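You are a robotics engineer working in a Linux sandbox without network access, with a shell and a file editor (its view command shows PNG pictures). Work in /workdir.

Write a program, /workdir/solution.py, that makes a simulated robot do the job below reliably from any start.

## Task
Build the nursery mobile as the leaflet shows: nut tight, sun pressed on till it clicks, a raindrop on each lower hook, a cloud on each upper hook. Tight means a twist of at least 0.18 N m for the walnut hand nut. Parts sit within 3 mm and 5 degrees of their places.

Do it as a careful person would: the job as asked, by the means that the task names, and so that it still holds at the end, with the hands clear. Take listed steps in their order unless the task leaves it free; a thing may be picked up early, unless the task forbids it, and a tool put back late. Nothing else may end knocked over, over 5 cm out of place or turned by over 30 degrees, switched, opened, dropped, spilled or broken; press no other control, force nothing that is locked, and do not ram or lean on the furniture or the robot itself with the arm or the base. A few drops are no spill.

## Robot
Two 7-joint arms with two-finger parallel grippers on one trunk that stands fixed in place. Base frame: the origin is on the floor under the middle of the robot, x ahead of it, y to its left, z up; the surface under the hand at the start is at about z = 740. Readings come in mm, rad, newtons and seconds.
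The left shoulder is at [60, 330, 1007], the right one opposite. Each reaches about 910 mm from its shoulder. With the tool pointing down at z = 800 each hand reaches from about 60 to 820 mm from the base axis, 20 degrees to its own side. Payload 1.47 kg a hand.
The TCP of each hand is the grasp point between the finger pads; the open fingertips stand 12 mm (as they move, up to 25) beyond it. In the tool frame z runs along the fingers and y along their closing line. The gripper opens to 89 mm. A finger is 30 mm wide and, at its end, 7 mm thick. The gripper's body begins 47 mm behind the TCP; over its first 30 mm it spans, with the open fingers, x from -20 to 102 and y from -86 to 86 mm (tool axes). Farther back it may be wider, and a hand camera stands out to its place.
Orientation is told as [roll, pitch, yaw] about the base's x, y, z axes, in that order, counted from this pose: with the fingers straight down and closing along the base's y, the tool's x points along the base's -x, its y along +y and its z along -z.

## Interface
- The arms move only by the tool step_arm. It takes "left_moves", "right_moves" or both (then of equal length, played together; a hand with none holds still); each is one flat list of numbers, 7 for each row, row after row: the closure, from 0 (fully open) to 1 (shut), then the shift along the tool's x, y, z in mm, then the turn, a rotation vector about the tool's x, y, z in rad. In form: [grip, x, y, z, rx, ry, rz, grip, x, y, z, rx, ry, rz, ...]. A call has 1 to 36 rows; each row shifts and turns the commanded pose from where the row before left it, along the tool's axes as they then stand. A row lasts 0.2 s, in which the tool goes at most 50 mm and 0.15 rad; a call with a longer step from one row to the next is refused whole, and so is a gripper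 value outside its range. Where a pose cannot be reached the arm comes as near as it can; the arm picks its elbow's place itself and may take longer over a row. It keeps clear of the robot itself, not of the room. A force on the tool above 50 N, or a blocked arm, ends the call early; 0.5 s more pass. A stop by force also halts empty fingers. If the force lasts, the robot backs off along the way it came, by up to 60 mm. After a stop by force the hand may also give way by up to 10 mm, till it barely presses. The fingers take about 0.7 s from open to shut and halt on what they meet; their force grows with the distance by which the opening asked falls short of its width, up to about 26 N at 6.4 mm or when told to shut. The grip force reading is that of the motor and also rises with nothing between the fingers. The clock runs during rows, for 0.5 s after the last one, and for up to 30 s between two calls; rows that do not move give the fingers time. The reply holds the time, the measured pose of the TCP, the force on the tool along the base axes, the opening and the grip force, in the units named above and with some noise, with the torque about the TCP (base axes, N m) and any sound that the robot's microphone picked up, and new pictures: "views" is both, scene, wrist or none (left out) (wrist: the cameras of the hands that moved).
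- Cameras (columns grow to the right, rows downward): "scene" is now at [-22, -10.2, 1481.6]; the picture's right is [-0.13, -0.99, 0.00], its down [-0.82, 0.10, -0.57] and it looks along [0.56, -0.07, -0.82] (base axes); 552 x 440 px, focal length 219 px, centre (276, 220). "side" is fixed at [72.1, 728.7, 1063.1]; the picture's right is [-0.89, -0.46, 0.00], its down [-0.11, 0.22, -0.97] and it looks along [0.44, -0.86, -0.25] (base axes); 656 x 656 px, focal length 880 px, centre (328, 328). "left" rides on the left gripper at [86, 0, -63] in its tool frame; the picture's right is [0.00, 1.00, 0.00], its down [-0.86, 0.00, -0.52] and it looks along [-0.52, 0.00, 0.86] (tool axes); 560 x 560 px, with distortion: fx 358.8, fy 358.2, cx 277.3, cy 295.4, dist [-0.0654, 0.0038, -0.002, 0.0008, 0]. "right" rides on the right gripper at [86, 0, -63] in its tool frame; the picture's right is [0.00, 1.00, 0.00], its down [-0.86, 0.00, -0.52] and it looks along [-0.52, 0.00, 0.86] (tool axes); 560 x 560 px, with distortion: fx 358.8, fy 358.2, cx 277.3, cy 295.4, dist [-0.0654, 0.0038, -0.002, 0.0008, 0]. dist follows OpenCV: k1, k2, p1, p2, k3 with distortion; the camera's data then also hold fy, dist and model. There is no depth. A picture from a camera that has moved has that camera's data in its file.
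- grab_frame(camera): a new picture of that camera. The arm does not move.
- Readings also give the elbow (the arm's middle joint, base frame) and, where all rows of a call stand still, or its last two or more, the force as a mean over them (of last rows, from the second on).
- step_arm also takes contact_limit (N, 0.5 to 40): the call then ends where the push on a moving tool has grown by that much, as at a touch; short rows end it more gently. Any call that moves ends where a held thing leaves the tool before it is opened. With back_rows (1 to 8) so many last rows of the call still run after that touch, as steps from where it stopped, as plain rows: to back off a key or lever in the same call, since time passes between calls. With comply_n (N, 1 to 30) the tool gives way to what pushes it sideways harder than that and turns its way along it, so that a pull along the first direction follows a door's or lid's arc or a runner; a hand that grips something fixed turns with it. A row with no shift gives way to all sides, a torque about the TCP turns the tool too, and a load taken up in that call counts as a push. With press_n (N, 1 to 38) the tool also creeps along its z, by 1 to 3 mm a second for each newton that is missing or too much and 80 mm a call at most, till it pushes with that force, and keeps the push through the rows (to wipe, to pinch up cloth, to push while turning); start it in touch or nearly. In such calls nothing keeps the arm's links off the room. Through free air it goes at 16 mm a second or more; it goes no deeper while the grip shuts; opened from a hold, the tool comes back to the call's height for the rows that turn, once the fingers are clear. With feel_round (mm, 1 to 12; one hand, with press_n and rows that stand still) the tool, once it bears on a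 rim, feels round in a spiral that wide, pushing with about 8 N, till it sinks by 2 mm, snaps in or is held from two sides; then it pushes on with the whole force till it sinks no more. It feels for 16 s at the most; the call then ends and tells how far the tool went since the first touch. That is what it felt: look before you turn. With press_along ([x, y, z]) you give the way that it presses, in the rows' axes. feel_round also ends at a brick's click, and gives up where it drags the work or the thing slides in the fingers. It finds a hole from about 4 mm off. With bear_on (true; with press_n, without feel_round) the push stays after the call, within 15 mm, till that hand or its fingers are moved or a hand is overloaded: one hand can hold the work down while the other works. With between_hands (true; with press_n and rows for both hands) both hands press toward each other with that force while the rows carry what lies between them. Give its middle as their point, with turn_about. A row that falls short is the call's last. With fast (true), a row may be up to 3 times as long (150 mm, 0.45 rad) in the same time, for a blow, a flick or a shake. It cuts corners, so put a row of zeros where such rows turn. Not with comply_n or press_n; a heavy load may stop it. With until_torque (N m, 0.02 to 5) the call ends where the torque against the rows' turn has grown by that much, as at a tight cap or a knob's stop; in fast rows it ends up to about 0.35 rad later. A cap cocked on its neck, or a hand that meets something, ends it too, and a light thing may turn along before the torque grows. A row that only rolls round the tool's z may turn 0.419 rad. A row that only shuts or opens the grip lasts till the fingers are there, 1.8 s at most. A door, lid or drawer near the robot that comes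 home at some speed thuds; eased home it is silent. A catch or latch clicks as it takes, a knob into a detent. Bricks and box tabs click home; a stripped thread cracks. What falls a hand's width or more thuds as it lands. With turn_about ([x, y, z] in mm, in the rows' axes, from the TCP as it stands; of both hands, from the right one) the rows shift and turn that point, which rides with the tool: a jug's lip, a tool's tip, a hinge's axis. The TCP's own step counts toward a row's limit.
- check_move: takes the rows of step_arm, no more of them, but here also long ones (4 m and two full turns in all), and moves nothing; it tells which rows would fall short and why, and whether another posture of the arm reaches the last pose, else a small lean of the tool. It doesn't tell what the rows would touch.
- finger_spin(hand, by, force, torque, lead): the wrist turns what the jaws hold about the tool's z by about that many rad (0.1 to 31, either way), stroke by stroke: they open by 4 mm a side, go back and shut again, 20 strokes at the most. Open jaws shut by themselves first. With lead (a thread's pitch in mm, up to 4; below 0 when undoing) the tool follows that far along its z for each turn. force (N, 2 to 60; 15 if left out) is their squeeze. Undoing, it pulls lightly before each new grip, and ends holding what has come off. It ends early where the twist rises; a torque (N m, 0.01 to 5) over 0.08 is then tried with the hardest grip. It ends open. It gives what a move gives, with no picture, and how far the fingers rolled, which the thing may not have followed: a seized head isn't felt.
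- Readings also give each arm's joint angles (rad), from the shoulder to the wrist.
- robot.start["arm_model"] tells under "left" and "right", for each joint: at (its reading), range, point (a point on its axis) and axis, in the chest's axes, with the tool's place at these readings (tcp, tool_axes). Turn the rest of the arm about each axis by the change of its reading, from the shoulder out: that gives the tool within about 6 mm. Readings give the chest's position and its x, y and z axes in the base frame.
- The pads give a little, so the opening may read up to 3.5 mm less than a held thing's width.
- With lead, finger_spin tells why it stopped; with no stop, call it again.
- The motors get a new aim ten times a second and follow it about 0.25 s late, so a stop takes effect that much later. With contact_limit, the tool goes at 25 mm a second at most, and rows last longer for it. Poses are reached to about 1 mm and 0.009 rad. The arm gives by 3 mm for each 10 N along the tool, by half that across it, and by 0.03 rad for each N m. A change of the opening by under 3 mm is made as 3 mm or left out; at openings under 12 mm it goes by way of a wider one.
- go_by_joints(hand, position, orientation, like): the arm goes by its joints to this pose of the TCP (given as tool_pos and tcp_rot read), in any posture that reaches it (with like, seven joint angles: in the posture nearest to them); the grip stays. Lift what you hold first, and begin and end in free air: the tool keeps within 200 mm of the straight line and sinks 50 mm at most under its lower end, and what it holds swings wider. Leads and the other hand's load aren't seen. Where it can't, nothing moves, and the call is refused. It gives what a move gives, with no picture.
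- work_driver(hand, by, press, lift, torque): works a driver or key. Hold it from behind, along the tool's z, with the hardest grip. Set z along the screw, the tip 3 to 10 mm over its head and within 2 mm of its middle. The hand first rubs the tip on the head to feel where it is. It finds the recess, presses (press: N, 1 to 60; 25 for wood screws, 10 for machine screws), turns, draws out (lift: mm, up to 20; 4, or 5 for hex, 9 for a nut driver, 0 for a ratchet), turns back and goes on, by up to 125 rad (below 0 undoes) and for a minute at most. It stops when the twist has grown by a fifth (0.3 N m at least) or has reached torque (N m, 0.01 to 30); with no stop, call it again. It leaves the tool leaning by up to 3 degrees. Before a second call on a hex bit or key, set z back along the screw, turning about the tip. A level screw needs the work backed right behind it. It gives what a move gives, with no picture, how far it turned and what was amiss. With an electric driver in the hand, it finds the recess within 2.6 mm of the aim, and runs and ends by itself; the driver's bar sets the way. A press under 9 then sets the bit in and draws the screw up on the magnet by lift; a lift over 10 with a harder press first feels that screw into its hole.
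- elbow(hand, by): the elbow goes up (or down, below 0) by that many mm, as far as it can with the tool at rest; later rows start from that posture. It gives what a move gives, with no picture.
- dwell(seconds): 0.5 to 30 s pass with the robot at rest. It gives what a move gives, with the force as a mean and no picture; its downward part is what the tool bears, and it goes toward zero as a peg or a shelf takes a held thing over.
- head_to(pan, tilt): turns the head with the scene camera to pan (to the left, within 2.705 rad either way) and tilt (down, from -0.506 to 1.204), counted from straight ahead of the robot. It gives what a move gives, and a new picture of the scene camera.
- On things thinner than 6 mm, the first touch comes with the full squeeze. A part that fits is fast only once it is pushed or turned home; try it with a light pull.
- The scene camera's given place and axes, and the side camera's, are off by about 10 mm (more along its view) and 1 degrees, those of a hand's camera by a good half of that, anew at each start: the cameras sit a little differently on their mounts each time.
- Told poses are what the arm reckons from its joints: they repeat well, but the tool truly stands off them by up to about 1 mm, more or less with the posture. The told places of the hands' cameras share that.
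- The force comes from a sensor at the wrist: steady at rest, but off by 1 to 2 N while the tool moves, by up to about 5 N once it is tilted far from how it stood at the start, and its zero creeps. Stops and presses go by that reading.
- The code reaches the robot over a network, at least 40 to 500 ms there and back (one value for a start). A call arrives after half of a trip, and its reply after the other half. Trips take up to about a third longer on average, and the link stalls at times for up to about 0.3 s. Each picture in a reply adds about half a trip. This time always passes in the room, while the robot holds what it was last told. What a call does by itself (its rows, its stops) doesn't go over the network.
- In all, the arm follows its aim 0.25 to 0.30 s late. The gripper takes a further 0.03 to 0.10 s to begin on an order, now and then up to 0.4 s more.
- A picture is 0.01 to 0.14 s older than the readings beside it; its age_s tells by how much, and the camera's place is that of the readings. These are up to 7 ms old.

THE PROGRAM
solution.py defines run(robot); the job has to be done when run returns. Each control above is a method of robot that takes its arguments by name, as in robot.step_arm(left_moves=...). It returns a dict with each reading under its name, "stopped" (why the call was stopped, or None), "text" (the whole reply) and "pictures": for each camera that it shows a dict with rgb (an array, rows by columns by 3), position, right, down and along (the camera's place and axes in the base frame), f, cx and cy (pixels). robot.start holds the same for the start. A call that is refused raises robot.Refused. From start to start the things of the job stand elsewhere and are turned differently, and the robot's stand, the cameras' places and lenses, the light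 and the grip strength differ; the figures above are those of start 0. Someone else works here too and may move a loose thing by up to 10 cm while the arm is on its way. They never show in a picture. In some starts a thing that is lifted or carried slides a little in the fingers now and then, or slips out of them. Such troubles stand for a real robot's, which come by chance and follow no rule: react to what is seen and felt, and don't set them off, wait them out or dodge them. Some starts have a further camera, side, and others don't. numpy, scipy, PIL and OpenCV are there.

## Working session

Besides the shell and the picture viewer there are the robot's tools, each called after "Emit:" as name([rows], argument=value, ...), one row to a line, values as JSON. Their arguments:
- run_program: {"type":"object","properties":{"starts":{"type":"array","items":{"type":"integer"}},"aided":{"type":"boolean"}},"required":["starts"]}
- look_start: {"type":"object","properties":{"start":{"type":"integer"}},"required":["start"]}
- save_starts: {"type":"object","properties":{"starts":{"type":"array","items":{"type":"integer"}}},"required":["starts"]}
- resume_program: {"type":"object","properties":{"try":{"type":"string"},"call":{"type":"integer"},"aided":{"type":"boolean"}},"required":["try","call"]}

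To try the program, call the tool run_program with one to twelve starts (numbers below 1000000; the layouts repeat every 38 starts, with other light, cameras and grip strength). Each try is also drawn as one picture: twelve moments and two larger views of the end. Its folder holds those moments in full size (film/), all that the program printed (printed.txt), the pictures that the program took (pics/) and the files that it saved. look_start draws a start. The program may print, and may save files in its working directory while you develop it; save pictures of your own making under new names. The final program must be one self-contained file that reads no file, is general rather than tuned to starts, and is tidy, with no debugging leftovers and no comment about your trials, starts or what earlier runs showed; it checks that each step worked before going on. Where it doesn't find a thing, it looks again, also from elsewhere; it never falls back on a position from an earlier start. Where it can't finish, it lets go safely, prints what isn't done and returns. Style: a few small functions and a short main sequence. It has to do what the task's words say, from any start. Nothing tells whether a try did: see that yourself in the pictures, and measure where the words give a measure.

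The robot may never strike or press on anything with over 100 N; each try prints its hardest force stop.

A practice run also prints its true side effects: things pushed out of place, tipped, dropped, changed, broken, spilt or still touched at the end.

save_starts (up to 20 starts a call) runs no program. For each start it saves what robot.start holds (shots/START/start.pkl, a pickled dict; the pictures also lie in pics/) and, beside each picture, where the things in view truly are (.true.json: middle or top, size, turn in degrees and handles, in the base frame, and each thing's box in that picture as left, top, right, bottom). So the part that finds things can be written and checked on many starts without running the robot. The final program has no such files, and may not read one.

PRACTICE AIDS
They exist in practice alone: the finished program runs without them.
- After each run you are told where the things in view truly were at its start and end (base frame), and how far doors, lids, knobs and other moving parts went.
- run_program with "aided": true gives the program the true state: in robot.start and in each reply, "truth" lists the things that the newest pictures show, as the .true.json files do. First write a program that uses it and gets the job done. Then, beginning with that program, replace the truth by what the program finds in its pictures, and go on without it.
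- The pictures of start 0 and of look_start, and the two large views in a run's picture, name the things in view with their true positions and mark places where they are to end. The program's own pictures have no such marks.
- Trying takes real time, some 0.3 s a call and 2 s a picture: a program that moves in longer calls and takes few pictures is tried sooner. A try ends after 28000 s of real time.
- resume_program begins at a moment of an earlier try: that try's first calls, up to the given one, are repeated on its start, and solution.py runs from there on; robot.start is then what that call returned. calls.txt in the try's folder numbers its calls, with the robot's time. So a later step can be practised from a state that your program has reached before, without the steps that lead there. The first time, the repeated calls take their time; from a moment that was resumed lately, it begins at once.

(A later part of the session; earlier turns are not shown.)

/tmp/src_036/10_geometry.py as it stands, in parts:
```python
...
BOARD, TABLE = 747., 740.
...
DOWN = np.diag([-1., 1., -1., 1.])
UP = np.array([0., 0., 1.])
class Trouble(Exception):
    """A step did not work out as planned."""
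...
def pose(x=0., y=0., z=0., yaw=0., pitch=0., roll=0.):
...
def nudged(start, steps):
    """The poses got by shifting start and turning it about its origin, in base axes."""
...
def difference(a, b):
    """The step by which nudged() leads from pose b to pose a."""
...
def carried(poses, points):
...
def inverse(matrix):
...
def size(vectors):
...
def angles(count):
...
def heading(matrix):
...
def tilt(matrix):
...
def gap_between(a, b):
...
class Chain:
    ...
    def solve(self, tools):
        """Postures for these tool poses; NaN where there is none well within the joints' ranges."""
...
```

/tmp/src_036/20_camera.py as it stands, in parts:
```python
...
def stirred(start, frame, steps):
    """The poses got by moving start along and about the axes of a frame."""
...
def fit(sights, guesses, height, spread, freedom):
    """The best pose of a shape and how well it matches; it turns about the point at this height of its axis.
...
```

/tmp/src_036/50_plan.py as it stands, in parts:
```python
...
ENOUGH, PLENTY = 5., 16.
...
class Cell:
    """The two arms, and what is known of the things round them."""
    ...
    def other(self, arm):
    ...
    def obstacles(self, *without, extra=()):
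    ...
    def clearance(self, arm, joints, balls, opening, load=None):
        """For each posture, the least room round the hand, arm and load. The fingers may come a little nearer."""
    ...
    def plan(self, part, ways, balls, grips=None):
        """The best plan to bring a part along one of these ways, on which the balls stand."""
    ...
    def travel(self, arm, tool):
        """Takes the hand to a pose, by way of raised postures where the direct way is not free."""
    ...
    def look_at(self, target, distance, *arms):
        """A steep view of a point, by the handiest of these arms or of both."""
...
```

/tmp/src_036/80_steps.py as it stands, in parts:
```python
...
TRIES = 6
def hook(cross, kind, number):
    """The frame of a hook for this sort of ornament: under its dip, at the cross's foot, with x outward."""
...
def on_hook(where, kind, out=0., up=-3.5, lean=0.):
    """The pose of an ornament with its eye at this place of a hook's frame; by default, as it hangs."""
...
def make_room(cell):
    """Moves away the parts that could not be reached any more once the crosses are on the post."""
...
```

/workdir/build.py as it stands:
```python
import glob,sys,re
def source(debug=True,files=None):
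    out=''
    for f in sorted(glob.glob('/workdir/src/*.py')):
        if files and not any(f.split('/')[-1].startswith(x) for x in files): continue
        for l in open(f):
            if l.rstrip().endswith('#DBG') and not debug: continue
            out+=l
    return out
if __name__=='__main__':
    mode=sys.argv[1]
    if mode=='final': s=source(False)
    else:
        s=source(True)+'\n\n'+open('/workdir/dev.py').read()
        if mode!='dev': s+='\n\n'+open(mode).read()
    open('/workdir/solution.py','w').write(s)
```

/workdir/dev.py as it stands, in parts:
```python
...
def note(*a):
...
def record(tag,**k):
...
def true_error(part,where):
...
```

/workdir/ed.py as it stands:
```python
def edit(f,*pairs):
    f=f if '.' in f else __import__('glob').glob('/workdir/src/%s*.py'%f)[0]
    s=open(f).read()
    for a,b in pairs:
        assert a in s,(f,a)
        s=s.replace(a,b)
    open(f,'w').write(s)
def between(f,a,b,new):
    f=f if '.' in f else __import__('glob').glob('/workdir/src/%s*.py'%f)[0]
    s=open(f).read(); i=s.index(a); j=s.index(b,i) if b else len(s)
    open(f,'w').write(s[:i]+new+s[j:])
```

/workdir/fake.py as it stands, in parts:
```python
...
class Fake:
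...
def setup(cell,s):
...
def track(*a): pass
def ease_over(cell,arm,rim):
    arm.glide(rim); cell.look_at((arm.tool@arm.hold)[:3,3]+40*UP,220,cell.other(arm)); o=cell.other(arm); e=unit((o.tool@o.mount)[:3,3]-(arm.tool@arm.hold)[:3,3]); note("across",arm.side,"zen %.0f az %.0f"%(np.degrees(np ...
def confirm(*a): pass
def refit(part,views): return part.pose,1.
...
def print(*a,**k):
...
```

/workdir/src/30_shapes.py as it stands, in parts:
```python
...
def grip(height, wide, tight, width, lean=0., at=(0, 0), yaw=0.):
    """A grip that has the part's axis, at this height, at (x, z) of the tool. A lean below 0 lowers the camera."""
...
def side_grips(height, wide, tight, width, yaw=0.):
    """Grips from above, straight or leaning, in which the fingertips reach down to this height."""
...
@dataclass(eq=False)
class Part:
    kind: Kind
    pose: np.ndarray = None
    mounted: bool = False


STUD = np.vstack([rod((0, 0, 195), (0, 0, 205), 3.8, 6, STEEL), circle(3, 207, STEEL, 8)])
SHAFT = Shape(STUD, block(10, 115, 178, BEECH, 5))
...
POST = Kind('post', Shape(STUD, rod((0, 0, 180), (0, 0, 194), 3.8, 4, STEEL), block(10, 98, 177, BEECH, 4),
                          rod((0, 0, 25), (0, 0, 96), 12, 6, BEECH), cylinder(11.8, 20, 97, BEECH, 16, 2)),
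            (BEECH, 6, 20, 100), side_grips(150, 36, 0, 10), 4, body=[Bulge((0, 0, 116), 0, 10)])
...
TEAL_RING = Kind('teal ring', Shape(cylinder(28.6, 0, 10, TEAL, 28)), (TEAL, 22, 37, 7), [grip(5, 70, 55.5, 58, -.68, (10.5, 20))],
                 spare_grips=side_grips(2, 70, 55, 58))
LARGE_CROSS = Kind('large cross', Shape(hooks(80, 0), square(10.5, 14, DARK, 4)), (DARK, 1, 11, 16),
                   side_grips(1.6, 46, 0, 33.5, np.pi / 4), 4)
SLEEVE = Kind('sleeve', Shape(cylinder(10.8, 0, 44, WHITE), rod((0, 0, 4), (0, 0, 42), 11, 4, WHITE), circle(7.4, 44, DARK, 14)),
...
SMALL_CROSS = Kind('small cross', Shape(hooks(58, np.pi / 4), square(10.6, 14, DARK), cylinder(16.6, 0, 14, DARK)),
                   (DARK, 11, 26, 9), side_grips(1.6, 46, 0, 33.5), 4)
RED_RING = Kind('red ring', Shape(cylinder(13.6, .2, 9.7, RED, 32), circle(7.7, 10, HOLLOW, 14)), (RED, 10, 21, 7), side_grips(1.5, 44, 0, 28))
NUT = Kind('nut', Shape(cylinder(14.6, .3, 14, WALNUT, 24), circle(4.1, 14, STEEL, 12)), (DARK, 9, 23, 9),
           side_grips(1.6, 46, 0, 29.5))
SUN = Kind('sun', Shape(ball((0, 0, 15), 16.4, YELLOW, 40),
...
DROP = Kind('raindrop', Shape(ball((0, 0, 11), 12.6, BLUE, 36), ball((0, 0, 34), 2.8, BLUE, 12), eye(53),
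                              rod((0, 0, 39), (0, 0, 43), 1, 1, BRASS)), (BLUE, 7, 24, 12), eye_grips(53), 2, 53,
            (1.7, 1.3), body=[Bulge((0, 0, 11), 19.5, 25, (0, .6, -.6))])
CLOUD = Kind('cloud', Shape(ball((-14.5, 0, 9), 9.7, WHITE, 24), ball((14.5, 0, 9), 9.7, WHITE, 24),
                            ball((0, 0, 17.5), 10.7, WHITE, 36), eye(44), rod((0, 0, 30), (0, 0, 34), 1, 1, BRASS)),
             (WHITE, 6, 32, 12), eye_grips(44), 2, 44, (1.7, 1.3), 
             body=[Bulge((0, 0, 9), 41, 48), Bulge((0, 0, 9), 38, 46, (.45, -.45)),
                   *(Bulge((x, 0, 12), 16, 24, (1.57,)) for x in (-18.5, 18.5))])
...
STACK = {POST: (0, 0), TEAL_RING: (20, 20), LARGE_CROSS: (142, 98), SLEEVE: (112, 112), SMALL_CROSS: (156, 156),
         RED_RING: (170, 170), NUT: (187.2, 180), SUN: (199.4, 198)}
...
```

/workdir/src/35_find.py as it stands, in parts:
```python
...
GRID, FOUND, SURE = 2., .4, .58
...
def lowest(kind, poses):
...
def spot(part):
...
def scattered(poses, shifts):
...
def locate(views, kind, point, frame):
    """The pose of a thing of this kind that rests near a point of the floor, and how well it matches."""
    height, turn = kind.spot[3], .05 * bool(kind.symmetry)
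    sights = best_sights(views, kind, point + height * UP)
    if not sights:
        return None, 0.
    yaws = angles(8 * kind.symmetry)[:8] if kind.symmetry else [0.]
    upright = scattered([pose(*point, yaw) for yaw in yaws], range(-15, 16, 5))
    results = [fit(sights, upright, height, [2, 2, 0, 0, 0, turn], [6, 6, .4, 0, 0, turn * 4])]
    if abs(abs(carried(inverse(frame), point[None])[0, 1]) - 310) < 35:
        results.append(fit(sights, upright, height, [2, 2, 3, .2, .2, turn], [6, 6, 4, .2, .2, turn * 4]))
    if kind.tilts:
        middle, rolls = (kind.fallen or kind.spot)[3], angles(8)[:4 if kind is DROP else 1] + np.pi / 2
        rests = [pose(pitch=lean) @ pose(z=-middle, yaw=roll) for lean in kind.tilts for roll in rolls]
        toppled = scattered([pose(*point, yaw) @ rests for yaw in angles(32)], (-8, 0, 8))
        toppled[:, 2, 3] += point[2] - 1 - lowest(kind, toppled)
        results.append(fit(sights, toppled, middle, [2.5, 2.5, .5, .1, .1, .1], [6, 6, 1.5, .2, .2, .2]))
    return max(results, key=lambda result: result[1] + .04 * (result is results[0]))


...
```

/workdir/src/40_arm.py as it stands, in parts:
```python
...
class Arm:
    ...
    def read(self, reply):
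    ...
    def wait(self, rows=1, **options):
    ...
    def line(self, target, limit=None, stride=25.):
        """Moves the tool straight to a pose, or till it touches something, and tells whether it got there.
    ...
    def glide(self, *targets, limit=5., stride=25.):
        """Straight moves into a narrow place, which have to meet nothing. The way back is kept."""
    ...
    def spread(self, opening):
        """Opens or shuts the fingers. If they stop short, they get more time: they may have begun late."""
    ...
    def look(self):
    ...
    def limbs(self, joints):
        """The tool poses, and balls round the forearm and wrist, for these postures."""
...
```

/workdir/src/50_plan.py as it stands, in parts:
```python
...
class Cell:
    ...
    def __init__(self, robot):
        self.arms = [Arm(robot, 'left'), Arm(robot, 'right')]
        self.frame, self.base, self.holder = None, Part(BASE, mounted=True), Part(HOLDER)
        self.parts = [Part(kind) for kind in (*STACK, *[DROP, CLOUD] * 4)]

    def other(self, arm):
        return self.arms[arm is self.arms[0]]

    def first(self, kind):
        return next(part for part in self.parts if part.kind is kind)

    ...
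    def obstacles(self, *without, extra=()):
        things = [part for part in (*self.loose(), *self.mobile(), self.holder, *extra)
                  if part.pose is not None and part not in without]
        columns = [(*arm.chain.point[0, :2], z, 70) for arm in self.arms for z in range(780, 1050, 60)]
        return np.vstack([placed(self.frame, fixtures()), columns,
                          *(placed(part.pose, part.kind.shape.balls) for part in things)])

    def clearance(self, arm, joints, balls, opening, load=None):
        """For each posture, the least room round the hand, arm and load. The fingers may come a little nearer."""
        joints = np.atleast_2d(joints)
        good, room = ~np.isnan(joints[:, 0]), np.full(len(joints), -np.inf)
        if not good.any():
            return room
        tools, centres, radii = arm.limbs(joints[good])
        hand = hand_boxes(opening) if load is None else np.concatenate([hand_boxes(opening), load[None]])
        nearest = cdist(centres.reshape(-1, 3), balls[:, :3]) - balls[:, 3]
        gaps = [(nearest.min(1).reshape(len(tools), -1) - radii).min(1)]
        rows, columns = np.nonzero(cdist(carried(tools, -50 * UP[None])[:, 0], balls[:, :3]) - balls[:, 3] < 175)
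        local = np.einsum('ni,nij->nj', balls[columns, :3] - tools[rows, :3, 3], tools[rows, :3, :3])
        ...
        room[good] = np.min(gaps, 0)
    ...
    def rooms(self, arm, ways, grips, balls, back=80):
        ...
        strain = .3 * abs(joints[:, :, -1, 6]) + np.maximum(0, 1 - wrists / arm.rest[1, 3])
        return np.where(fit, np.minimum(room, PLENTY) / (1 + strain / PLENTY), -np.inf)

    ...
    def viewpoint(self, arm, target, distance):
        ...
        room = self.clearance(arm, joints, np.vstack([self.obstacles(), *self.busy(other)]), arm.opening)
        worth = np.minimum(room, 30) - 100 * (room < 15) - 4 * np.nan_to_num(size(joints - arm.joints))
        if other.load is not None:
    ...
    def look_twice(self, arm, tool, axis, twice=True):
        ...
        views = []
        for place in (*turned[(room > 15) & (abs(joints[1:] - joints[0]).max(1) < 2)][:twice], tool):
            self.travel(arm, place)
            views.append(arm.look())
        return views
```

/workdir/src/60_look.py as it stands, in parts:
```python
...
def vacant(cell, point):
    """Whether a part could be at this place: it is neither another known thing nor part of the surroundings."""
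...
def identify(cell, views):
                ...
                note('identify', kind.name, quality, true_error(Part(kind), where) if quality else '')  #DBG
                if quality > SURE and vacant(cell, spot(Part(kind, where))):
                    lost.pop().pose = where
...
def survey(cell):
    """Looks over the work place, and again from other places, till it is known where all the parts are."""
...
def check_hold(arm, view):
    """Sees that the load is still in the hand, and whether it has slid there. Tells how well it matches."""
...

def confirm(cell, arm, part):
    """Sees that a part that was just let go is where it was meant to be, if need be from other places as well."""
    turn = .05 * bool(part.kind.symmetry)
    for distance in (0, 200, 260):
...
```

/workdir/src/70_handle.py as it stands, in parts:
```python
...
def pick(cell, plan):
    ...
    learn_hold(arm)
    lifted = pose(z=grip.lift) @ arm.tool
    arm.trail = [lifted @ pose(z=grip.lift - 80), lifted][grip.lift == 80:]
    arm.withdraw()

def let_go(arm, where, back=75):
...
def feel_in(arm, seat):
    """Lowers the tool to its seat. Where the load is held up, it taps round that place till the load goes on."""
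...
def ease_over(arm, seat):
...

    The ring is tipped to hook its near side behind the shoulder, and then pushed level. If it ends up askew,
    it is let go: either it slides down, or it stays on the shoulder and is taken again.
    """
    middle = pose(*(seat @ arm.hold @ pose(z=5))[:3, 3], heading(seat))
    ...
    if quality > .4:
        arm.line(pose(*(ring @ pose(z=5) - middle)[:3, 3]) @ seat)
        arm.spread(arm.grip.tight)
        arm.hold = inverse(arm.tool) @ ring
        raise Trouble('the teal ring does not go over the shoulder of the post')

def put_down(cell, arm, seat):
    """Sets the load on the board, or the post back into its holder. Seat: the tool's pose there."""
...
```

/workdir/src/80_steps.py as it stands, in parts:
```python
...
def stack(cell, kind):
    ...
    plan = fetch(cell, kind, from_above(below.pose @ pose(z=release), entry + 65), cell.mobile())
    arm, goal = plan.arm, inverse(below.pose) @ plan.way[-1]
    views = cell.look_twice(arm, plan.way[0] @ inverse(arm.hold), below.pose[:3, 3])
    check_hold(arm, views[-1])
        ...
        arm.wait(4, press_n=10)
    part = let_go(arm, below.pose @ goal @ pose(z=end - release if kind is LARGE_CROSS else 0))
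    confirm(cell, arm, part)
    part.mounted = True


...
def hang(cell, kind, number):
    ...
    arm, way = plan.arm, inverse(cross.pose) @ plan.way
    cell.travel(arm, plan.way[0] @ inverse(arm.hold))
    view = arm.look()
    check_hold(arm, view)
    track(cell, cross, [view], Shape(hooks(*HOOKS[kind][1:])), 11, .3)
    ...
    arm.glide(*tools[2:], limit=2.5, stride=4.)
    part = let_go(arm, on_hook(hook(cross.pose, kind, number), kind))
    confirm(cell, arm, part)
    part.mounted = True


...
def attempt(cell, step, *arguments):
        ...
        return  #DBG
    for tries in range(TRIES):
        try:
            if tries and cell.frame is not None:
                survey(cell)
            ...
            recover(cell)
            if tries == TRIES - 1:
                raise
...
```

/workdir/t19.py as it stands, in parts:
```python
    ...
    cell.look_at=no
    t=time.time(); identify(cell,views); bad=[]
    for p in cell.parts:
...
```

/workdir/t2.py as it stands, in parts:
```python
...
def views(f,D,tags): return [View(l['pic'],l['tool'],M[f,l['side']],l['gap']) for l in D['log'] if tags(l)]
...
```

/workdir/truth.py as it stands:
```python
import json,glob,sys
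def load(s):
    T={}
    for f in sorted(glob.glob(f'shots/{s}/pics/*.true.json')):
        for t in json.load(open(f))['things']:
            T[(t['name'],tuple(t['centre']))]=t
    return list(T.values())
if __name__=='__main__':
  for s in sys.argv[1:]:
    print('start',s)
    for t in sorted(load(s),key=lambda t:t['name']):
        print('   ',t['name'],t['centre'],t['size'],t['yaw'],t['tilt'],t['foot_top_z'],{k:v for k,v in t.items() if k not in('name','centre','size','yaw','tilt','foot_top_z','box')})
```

```bash
cd /workdir; export OMP_NUM_THREADS=1; python - <<'E'
from ed import *
edit('30',("spare_grips=side_grips(2, 70, 55, 58))","tilts=(.3, .6, .9), spare_grips=side_grips(2, 70, 55, 58))"),
("side_grips(1.5, 44, 0, 28))","side_grips(1.5, 44, 0, 28), tilts=(.3, .6))"),
("           side_grips(1.6, 46, 0, 29.5))","           side_grips(1.6, 46, 0, 29.5), tilts=(.3, .6))"),
("side_grips(1.6, 46, 0, 33.5, np.pi / 4), 4)","side_grips(1.6, 46, 0, 33.5, np.pi / 4), 4, tilts=(.12, .25))"),
("side_grips(1.6, 46, 0, 33.5), 4)","side_grips(1.6, 46, 0, 33.5), 4, tilts=(.15, .3))"))
between('35',"    if abs(abs(carried(inverse(frame)","    return max(results, key=lambda result: result[1] + .04",'''    if abs(abs(carried(inverse(frame), point[None])[0, 1]) - 310) < 35:
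        results.append(fit(sights, upright, height, [2, 2, 3, .2, .2, turn], [6, 6, 4, .2, .2, turn * 4]))
    if kind.body or kind.tilts and results[0][1] < SURE + .1:
        middle = (kind.fallen or kind.spot)[3]
        rolls = angles(8)[:4] if kind is DROP else yaws[::2] if kind.symmetry == 4 else [np.pi / 2]
        rests = [pose(pitch=lean) @ pose(z=-middle, yaw=roll) for lean in kind.tilts for roll in rolls]
        toppled = scattered([pose(*point, yaw) @ rests for yaw in angles(32)], (-8, 0, 8))
        toppled[:, 2, 3] += point[2] - 1 - lowest(kind, toppled)
        results.append(fit(sights, toppled, middle, [2.5, 2.5, .5, .1, .1, .1], [6, 6, 1.5, .2, .2, .2]))
''')
edit('60',("if quality > SURE and vacant(cell, spot(Part(kind, where))):","if quality and quality > SURE + .06 * (tilt(where) > .05) and vacant(cell, spot(Part(kind, where))):"))
E
sed -i 's/t=time.time(); identify(cell,views)/t=time.time(); (find_post(cell,views) if any(t["name"]=="mobile post" and t["centre"][2]<853 for t in r["truth"]) else setattr(cell.first(POST),"pose",r["frame"]@pose(z=4))); identify(cell,views)/' t19.py
ls runs/034_start39/*survey* runs/029_start52/*survey*; V=1 python t19.py $(ls runs/034_start39/*survey* | sed -n 2p) | head -30 | cut -c1-200
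```

```text
runs/029_start52/rec_068_survey.pkl
runs/029_start52/rec_086_survey.pkl
runs/029_start52/rec_107_survey.pkl
runs/029_start52/rec_266_survey.pkl
runs/029_start52/rec_288_survey.pkl
runs/029_start52/rec_309_survey.pkl
runs/029_start52/rec_327_survey.pkl
runs/029_start52/rec_353_survey.pkl
runs/029_start52/rec_374_survey.pkl
runs/034_start39/rec_068_survey.pkl
runs/034_start39/rec_151_survey.pkl
runs/034_start39/rec_174_survey.pkl
runs/034_start39/rec_196_survey.pkl
runs/034_start39/rec_214_survey.pkl
runs/034_start39/rec_235_survey.pkl
runs/034_start39/rec_258_survey.pkl
runs/034_start39/rec_276_survey.pkl
runs/034_start39/rec_300_survey.pkl
runs/034_start39/rec_322_survey.pkl
runs/034_start39/rec_340_survey.pkl
runs/034_start39/rec_364_survey.pkl
runs/034_start39/rec_387_survey.pkl
runs/034_start39/rec_405_survey.pkl
runs/034_start39/rec_426_survey.pkl
runs/034_start39/rec_446_survey.pkl
runs/034_start39/rec_464_survey.pkl
runs/034_start39/rec_485_survey.pkl
runs/034_start39/rec_505_survey.pkl
runs/034_start39/rec_523_survey.pkl
identify teal ring 0.92 TRUE e[-0.1 -0.7 0.4] yaw 0 tilt 50/47
identify red ring 0.92 TRUE e[ 0. -0.4 -0.1] yaw 0 tilt 0/0
identify sun 0.93 TRUE e[0.1 0.1 0.3] yaw -2 tilt 0/0
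identify raindrop 0.83 TRUE e[ 0.1 0.6 -0.3] yaw 2 tilt 0/0
identify raindrop 0.85 TRUE e[-0.3 0.9 -0.6] yaw -1 tilt 0/0
identify raindrop 0.79 TRUE e[ 0.1 0.2 -0.6] yaw 1 tilt 0/0
identify raindrop 0.74 TRUE e[ 0.1 0.8 -0.4] yaw 1 tilt 0/0
identify small cross 0.16 TRUE e[-248.2  91.4  1.2] yaw -2 tilt 14/0
identify small cross 0.83 TRUE e[-0.2 1.1 -0.5] yaw -0 tilt 0/0
identify sleeve 0.80 TRUE e[-0.3 -0.4 0.1] yaw 0 tilt 0/0
identify cloud 0.78 TRUE e[0.2 0.6 0.6] yaw -0 tilt 0/0
identify cloud 0.73 TRUE e[-0.1 0.2 0.5] yaw 0 tilt 0/0
identify cloud 0.23 TRUE e[262.6 439. -27.2] yaw 87 tilt 100/0
identify cloud 0.20 TRUE e[192.9 377.3 -20.7] yaw -27 tilt 76/0
identify cloud 0.20 TRUE e[-87.8 322.5 -6.6] yaw 67 tilt 0/0
identify cloud 0.25 TRUE e[307.1 432.7 -6.5] yaw -83 tilt 0/0
identify cloud 0.11 TRUE e[263.5 393.8 -25. ] yaw 27 tilt 98/0
identify cloud 0.21 TRUE e[198.9 -12.5 -18.6] yaw -60 tilt 84/15
identify cloud 0.67 TRUE e[0.3 0. 0.4] yaw 1 tilt 0/0
identify cloud 0.72 TRUE e[ 0.  0.7 -1.1] yaw -1 tilt 15/15
identify nut 0.92 TRUE e[0.2 0.2 0.2] yaw 0 tilt 0/0
identify large cross 0.11 TRUE e[189.8 -87.5  5.9] yaw 45 tilt 7/0
identify large cross 0.85 TRUE e[-0.6 -0.8 -0.6] yaw -0 tilt 0/0
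034_start39 15s []
```

```bash
cd /workdir; export OMP_NUM_THREADS=1; python - <<'E'
from ed import *
edit('35',("""    if abs(abs(carried(inverse(frame), point[None])[0, 1]) - 310) < 35:
""","""    poor, on_edge = results[0][1] < SURE + .1, abs(abs(carried(inverse(frame), point[None])[0, 1]) - 310) < 35
    if on_edge or poor and kind.grips:
"""),("kind.tilts and results[0][1] < SURE + .1:","kind.tilts and poor:"))
edit('50',("""        tools, centres, radii = arm.limbs(joints[good])
        hand =""","""        tools, centres, radii = arm.limbs(joints[good])
        shoulder = self.other(arm).chain.point[1]
        balls = np.vstack([balls, [*shoulder, 135], [*shoulder + 130 * UP, 125]])
        hand ="""),
("""        columns = [(*arm.chain.point[0, :2], z, 70) for arm in self.arms for z in range(780, 1050, 60)]
""","""        columns = [(*arm.chain.point[0, :2], z, 70) for arm in self.arms for z in range(780, 1050, 60)]
        columns += [(-120, 0, z, 60) for z in range(780, 1500, 60)]
"""),
("""        self.parts = [Part(kind) for kind in (*STACK, *[DROP, CLOUD] * 4)]
""","""        self.parts = [Part(kind) for kind in (*STACK, *[DROP, CLOUD] * 4)]
        self.setbacks, self.random = 0, np.random.default_rng(0)

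    def varied(self, worths):
        \"\"\"After setbacks the worths of choices are shuffled somewhat, so that another one is tried.\"\"\"
        return worths - min(self.setbacks, 2) * .15 * abs(worths) * self.random.uniform(.01, 1, np.shape(worths))
"""),
("        return np.where(fit, np.minimum(room, PLENTY) / (1 + strain / PLENTY), -np.inf)","        return self.varied(np.where(fit, np.minimum(room, PLENTY) / (1 + strain / PLENTY), -np.inf))"),
("        worth = np.minimum(room, 30) - 100","        worth = self.varied(np.minimum(room, 30)) - 100"),
("""        for place in (*turned[(room > 15) & (abs(joints[1:] - joints[0]).max(1) < 2)][:twice], tool):
            self.travel(arm, place)
            views.append(arm.look())
        return views
""","""        for place in turned[(room > 15) & (abs(joints[1:] - joints[0]).max(1) < 2)][:twice]:
            with suppress(Trouble):
                self.travel(arm, place)
                views.append(arm.look())
        self.travel(arm, tool)
        return views + [arm.look()]
"""))
edit('80',("    for tries in range(TRIES):\n        try:\n            if tries and","    for cell.setbacks in range(TRIES):\n        try:\n            if cell.setbacks and"),("if tries == TRIES - 1:","if cell.setbacks == TRIES - 1:"))
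edit('70',("""        arm.line(pose(*(ring @ pose(z=5) - middle)[:3, 3]) @ seat)
        arm.spread(arm.grip.tight)
""","""        arm.line(pose(*(ring @ pose(z=5) - middle)[:3, 3]) @ seat @ pose(z=6))
        arm.spread(arm.grip.tight - 3.5)
"""))
E
python - <<'E'
import re
s=open('/workdir/fake.py').read()
i=s.index('def ease_over'); j=s.index('def confirm')
s=s[:i]+"def ease_over(arm,seat):\n    arm.glide(stirred(seat,pose(*(seat@arm.hold@pose(z=5))[:3,3],heading(seat)),[3.5,0,78,0,.22,0])[0]); arm.line(seat)\n"+s[j:]
open('/workdir/fake.py','w').write(s)
E
cat > /tmp/t.py <<'E'
exec(open('fake.py').read().split('for START in')[0])
R=Fake(); cell=Cell(R); START=26; setup(cell,26); arm=cell.arms[0]
a=np.array([1.17,-0.05,0,2.29,0,.9,.12]); b=np.array([1.57,.33,0,2.07,-.64,1.19,-.69])
print(cell.clearance(arm,np.array([a+f*(b-a) for f in(1,.9,.8,.7,.6)]),cell.obstacles()[-30:],70))
print(cell.clearance(arm,arm.chain.solve([pose(x,0,900,y)@DOWN for y in(0,1.57) for x in(100,50,0)]),cell.obstacles(),89))
E
python /tmp/t.py
(nohup python fake.py 0 19 > /tmp/f0 2>&1 &) ; (nohup python fake.py 19 38 > /tmp/f1 2>&1 &)
```

```text
[-23.14 -17.05  -6.34   8.25  21.46]
[ 47.  -3. -53.  70.  20. -30.]
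```

```bash
cd /workdir; for d in runs/029* runs/03[1234]*; do grep -H "TROUBLE" $d/notes.txt | head -3 | awk -v d=$d '{$1="";print substr(d,6) $0}' | cut -c1-110; done | grep -v "refused" | head -70
```

```text
029_start0 141s TROUBLE the raindrop is not in the hand
029_start0 567s TROUBLE the red ring is not in the hand
029_start0 1028s TROUBLE the raindrop is not in the hand
029_start39 175s TROUBLE the left hand was held up
029_start39 219s TROUBLE the left hand was held up
029_start39 367s TROUBLE the large cross is not where it was
029_start41 247s TROUBLE the left hand was held up
029_start41 798s TROUBLE no free way for the right arm
029_start41 881s TROUBLE the nut is stuck before its seat
029_start42 823s TROUBLE the nut is stuck before its seat
029_start42 906s TROUBLE the nut is stuck before its seat
029_start42 990s TROUBLE the nut is stuck before its seat
029_start43 796s TROUBLE the nut is stuck before its seat
029_start43 876s TROUBLE the nut is stuck before its seat
029_start43 956s TROUBLE the nut is stuck before its seat
029_start45 207s TROUBLE the right hand was held up
029_start45 255s TROUBLE the right hand was held up
029_start45 760s TROUBLE the nut is stuck before its seat
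029_start52 520s TROUBLE the teal ring did not stay in its place
029_start52 647s TROUBLE no teal ring is to be seen
029_start52 793s TROUBLE no teal ring is to be seen
029_start57 246s TROUBLE the left hand was held up
029_start57 304s TROUBLE the left hand was held up
029_start57 922s TROUBLE the nut is stuck before its seat
029_start58 791s TROUBLE the nut is stuck before its seat
029_start58 874s TROUBLE the nut is stuck before its seat
029_start58 954s TROUBLE the nut is stuck before its seat
029_start59 252s TROUBLE the left hand was held up
029_start59 774s TROUBLE the nut is stuck before its seat
029_start59 853s TROUBLE the nut is stuck before its seat
031_start13 139s TROUBLE the sun is not where it was
031_start15 302s TROUBLE the left hand was held up
031_start16 296s TROUBLE the left hand was held up
031_start5 292s TROUBLE the left hand was held up
031_start8 309s TROUBLE the left hand was held up
031_start9 293s TROUBLE the left hand was held up
033_start17 301s TROUBLE the teal ring does not go over the shoulder of the post
033_start17 421s TROUBLE the teal ring is not in the hand
033_start17 546s TROUBLE the teal ring is not in the hand
033_start18 398s TROUBLE the teal ring does not go over the shoulder of the post
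033_start18 528s TROUBLE the teal ring is not in the hand
033_start18 638s TROUBLE the teal ring does not go over the shoulder of the post
033_start22 230s TROUBLE the teal ring does not go over the shoulder of the post
033_start22 349s TROUBLE the teal ring does not go over the shoulder of the post
033_start22 436s TROUBLE the post is not where it was
033_start25 215s TROUBLE the left arm fell short: None
033_start25 344s TROUBLE the left arm fell short: None
033_start25 460s TROUBLE the left arm fell short: None
033_start26 311s TROUBLE the teal ring is not in the hand
033_start26 1225s TROUBLE the cloud is not in the hand
033_start28 242s TROUBLE the right arm fell short: stopped (right hand): the arm was blocked (forearm on somet
033_start28 283s TROUBLE the right arm fell short: stopped (right hand): the arm was blocked (forearm on somet
033_start28 321s TROUBLE the right arm fell short: stopped (right hand): the arm was blocked (forearm on somet
033_start29 303s TROUBLE the teal ring is not where it was
033_start30 345s TROUBLE the teal ring does not go over the shoulder of the post
033_start30 480s TROUBLE the teal ring does not go over the shoulder of the post
033_start30 615s TROUBLE the teal ring does not go over the shoulder of the post
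033_start32 345s TROUBLE the post does not go in
033_start32 565s TROUBLE the post is not where it was
033_start32 604s TROUBLE the post is not where it was
033_start33 346s TROUBLE the teal ring does not go over the shoulder of the post
033_start33 518s TROUBLE the teal ring does not go over the shoulder of the post
033_start33 607s TROUBLE the teal ring is not where it was
033_start36 344s TROUBLE the teal ring does not go over the shoulder of the post
033_start36 463s TROUBLE the teal ring does not go over the shoulder of the post
033_start36 548s TROUBLE the post is not where it was
034_start22 794s TROUBLE the teal ring does not go over the shoulder of the post
034_start22 898s TROUBLE no teal ring is to be seen
034_start23 287s TROUBLE the teal ring does not go over the shoulder of the post
034_start23 431s TROUBLE no teal ring is to be seengrep: runs/032_start39/notes.txt: No such file or directory
```

```bash
cd /workdir; export OMP_NUM_THREADS=1; python - <<'E'
from ed import *
edit('30',("""class Part:
    kind: Kind
    pose: np.ndarray = None
    mounted: bool = False
""",'''class Part:
    """A thing, with its pose as far as that is known, and the pose that it was last being brought to."""
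    kind: Kind
    pose: np.ndarray = None
    mounted: bool = False
    goal: np.ndarray = None
'''))
between('70',"    with suppress(Trouble):\n        if check_hold(arm, arm.look()) > .5","def put_down",'''    with suppress(Trouble):
        if check_hold(arm, arm.look()) > .5 and gap_between(arm.tool @ arm.hold, middle @ pose(z=59)) < 6:
            feel_in(arm, pose(z=seat[2, 3] - arm.tool[2, 3]) @ arm.tool)


''')
edit('70',("""    The ring is tipped to hook its near side behind the shoulder, and then pushed level. If it ends up askew,
    it is let go: either it slides down, or it stays on the shoulder and is taken again.
""","""    The ring is tipped to hook its near side behind the shoulder, and then wiggled level. If it ends up askew,
    it is taken no further: once let go, it slides down, or it stays on the shoulder and is taken again.
"""),
("""    lifted = pose(z=grip.lift) @ arm.tool
    arm.trail = [lifted @ pose(z=grip.lift - 80), lifted][grip.lift == 80:]
""","""    on_post = size((part.pose - cell.base.pose)[:2, 3]) < 20 and part.pose[2, 3] > BOARD + 80
    lifted = pose(z=grip.lift + 50 * on_post) @ arm.tool
    arm.trail = [lifted @ pose(z=grip.lift - 80), lifted][grip.lift == 80:]
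"""))
between('60',"def confirm(",None,'''def confirm(cell, arm):
    """Lets go of the load, and sees that it is at its goal, if need be from other places as well."""
    part = let_go(arm, arm.load.goal)
    turn = .05 * bool(part.kind.symmetry)
    for distance in (0, 200, 260):
        view = cell.look_at(spot(part), distance, cell.other(arm) if distance > 200 else arm) if distance else arm.look()
        where, quality = fit([(view, part.kind.shape)], part.pose, part.kind.spot[3],
                             [1.5, 1.5, 0, 0, 0, turn], [3, 3, .5, .02, .02, turn * 2])
        record('confirm', view=view, kind=part.kind.name, prior=part.pose, fit=where)  #DBG
        note('confirm', part.kind.name, quality, difference(where, part.pose), true_error(part, part.pose))  #DBG
        if quality > (.55 if part.kind is TEAL_RING else .35) and gap_between(where, part.pose) < 7:
            part.mounted = True
            return
    part.pose = None
    raise Trouble(f'the {part.kind.name} did not stay in its place')


def look_on_mobile(cell, part):
    """Looks for a lost part at its goal and, if it goes on the post, above that. Tells whether it is there."""
    kind, goal, part.goal = part.kind, part.goal, None
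    reach, turn = (1 if kind.eye or kind is POST else BOARD + 216 - goal[2, 3]), .05 * bool(kind.symmetry)
    views = []
    for arm in cell.arms:
        with suppress(Trouble):
            views.append(cell.look_at(spot(Part(kind, goal)) + reach / 2 * UP, 240, arm))
    yaws = angles(8 * kind.symmetry)[:8] if kind.symmetry and reach > 1 else [0.]
    guesses = np.array([pose(z=rise) @ goal @ pose(yaw=yaw) for rise in np.arange(0, reach, 2) for yaw in yaws])
    sights = [(view, kind.shape) for view in views]
    where, quality = fit(sights, guesses, kind.spot[3], [2, 2, 1, .12, .12, turn], [3, 3, 2, .1, .1, .2]) if views else (goal, 0)
    record('mobile', views=views, kind=kind.name, prior=goal, fit=where)  #DBG
    note('on mobile', kind.name, quality, difference(where, goal), true_error(part, where))  #DBG
    if quality > .48:
        part.mounted = where[2, 3] < goal[2, 3] + 3 and gap_between(where, goal) < 9
        part.pose = goal if part.mounted else where
    return quality > .48
''')
edit('60',("""def confirm(cell, arm):
    \"\"\"Lets go of the load, and sees that it is at its goal, if need be from other places as well.\"\"\"
    part = let_go(arm, arm.load.goal)
    turn""","""def confirm(cell, arm, part):
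    \"\"\"Sees that a part that was just let go is at its goal, if need be from other places as well.\"\"\"
    turn"""))
edit('80',("""    arm, goal = plan.arm, inverse(below.pose) @ plan.way[-1]
""","""    arm, part, goal = plan.arm, plan.part, inverse(below.pose) @ plan.way[-1]
    rest = goal @ pose(z=end - release if kind is LARGE_CROSS else 0)
    part.goal = below.pose @ rest
"""),
("""    part = let_go(arm, below.pose @ goal @ pose(z=end - release if kind is LARGE_CROSS else 0))
    confirm(cell, arm, part)
    part.mounted = True
""","""    confirm(cell, arm, let_go(arm, below.pose @ rest))
"""),
("""    cell.travel(arm, plan.way[0] @ inverse(arm.hold))
    view = arm.look()
""","""    plan.part.goal = on_hook(hook(cross.pose, kind, number), kind)
    cell.travel(arm, plan.way[0] @ inverse(arm.hold))
    view = arm.look()
"""),
("""    part = let_go(arm, on_hook(hook(cross.pose, kind, number), kind))
    confirm(cell, arm, part)
    part.mounted = True
""","""    confirm(cell, arm, let_go(arm, on_hook(hook(cross.pose, kind, number), kind)))
"""),
("""            if cell.setbacks and cell.frame is not None:
                survey(cell)
                make_room(cell)
""","""            lost = next((part for part in cell.parts if part.pose is None and part.goal is not None), None)
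            if lost is not None and look_on_mobile(cell, lost):
                if lost.mounted:
                    return
            elif cell.setbacks and cell.frame is not None:
                survey(cell)
                make_room(cell)
"""))
E
cat /tmp/f0 /tmp/f1 | cut -c1-200
```

```text
0 calls 4 picks 0 low [] 0s ['TROUBLE survey the right hand cannot reach there']
1 calls 4 picks 0 low [] 0s ['TROUBLE survey the right hand cannot reach there']
2 calls 4 picks 0 low [] 0s ['TROUBLE survey the right hand cannot reach there']
3 calls 4 picks 0 low [] 0s ['TROUBLE survey the right hand cannot reach there']
4 calls 4 picks 0 low [] 0s ['TROUBLE survey the right hand cannot reach there']
5 calls 4 picks 0 low [] 0s ['TROUBLE survey the right hand cannot reach there']
6 calls 4 picks 0 low [] 0s ['TROUBLE survey the right hand cannot reach there']
7 calls 4 picks 0 low [] 0s ['TROUBLE survey the right hand cannot reach there']
8 calls 4 picks 0 low [] 0s ['TROUBLE survey the right hand cannot reach there']
9 calls 4 picks 0 low [] 0s ['TROUBLE survey the right hand cannot reach there']
10 calls 4 picks 0 low [] 0s ['TROUBLE survey the right hand cannot reach there']
11 calls 4 picks 0 low [] 0s ['TROUBLE survey the right hand cannot reach there']
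12 calls 4 picks 0 low [] 0s ['TROUBLE survey the right hand cannot reach there']
13 calls 4 picks 0 low [] 0s ['TROUBLE survey the right hand cannot reach there']
14 calls 4 picks 0 low [] 0s ['TROUBLE survey the right hand cannot reach there']
15 calls 4 picks 0 low [] 0s ['TROUBLE survey the right hand cannot reach there']
16 calls 4 picks 0 low [] 0s ['TROUBLE survey the right hand cannot reach there']
17 calls 4 picks 0 low [] 0s ['TROUBLE survey the right hand cannot reach there']
18 calls 4 picks 0 low [] 0s ['TROUBLE survey the right hand cannot reach there']
19 calls 4 picks 0 low [] 0s ['TROUBLE survey the right hand cannot reach there']
20 calls 4 picks 0 low [] 0s ['TROUBLE survey the right hand cannot reach there']
21 calls 4 picks 0 low [] 0s ['TROUBLE survey the right hand cannot reach there']
22 calls 4 picks 0 low [] 0s ['TROUBLE survey the right hand cannot reach there']
23 calls 4 picks 0 low [] 0s ['TROUBLE survey the right hand cannot reach there']
24 calls 4 picks 0 low [] 0s ['TROUBLE survey the right hand cannot reach there']
25 calls 4 picks 0 low [] 0s ['TROUBLE survey the right hand cannot reach there']
26 calls 4 picks 0 low [] 0s ['TROUBLE survey the right hand cannot reach there']
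27 calls 4 picks 0 low [] 0s ['TROUBLE survey the right hand cannot reach there']
28 calls 4 picks 0 low [] 0s ['TROUBLE survey the right hand cannot reach there']
29 calls 4 picks 0 low [] 0s ['TROUBLE survey the right hand cannot reach there']
30 calls 4 picks 0 low [] 0s ['TROUBLE survey the right hand cannot reach there']
31 calls 4 picks 0 low [] 0s ['TROUBLE survey the right hand cannot reach there']
32 calls 4 picks 0 low [] 0s ['TROUBLE survey the right hand cannot reach there']
33 calls 4 picks 0 low [] 0s ['TROUBLE survey the right hand cannot reach there']
34 calls 4 picks 0 low [] 0s ['TROUBLE survey the right hand cannot reach there']
35 calls 4 picks 0 low [] 0s ['TROUBLE survey the right hand cannot reach there']
36 calls 4 picks 0 low [] 0s ['TROUBLE survey the right hand cannot reach there']
37 calls 4 picks 0 low [] 0s ['TROUBLE survey the right hand cannot reach there']
```

```bash
cd /workdir; export OMP_NUM_THREADS=1; python - <<'E'
from ed import *
edit('30',('''    """A thing, with its pose as far as that is known, and the pose that it was last being brought to."""
''',""),("    goal: np.ndarray = None\n",""))
edit('50',("worths - min(self.setbacks, 2) * .15 * abs(worths) * self.random.uniform(.01, 1, np.shape(worths))","worths * self.random.uniform(1 - .15 * min(self.setbacks, 2), 1, np.shape(worths))"),
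("self.setbacks, self.random = 0, np.random.default_rng(0)","self.errand, self.setbacks, self.random = None, 0, np.random.default_rng(0)"))
edit('60',("def look_on_mobile(cell, part):","def look_on_mobile(cell, part, goal):"),("    kind, goal, part.goal = part.kind, part.goal, None\n","    kind, views = part.kind, []\n"),
("""    views = []
    for arm in cell.arms:
        with suppress(Trouble):
            views.append(cell.look_at(spot(Part""","""    for arm in cell.arms:
        with suppress(Trouble):
            views.append(cell.look_at(spot(Part"""))
edit('80',("    part.goal = below.pose @ rest\n","    cell.errand = plan.part, below.pose @ rest\n"),("arm, part, goal = plan.arm, plan.part, inverse","arm, goal = plan.arm, inverse"),
("plan.part.goal = on_hook","cell.errand = plan.part, on_hook"),
("""            lost = next((part for part in cell.parts if part.pose is None and part.goal is not None), None)
            if lost is not None and look_on_mobile(cell, lost):
                if lost.mounted:
""","""            errand, cell.errand = cell.errand, None
            if errand and errand[0].pose is None and look_on_mobile(cell, *errand):
                if errand[0].mounted:
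"""))
s=open('fake.py').read().replace("def confirm(*a): pass","def confirm(c,a,p): p.mounted=True"); open('fake.py','w').write(s)
E
python fake.py 26 | cut -c1-300
(nohup python fake.py 0 19 > /tmp/f0 2>&1 &) ; (nohup python fake.py 19 38 > /tmp/f1 2>&1 &)
cat > x/chaos.py <<'E'
# lets chosen parts go once on their way, to exercise the recovery
CAP=1500
TRIES=5
PLANNED={}
_lt=Cell.look_twice
_tr=Cell.travel
def chaos_for(robot):
    k=int(round(robot.start['left_tool_pos'][0]*10))
    return np.random.default_rng(k)
def travel(cell,arm,tool):
    kind=arm.load and arm.load.kind
    if kind in PLANNED and cell.errand and cell.errand[0] is arm.load:
        share=PLANNED.pop(kind)
        mid=nudged(arm.tool,difference(tool,arm.tool)*share)[0]
        if share<1: mid[2,3]=max(arm.tool[2,3],mid[2,3])
        with suppress(Trouble): _tr(cell,arm,mid if share<1 else tool)
        o=arm.opening; arm.spread(min(89,arm.gap+8)); arm.wait(3); arm.spread(o); note('CHAOS dropped',kind.name,share,arm.tool[:3,3])
    _tr(cell,arm,tool)
Cell.travel=travel
_run2=run
def run(robot):
    rnd=chaos_for(robot); PLANNED.update(SETUP(rnd)); _run2(robot)
E
cp x/chaos.py x/chaos1.py; cat >> x/chaos1.py <<'E'
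STOP_AFTER=5
def SETUP(rnd): return {POST:rnd.uniform(.3,.7),TEAL_RING:1}
E
python build.py x/chaos1.py
```

```text
26 calls 357 picks 20 low [11.51, 13.22, 14.52, 14.53] 24s []
```

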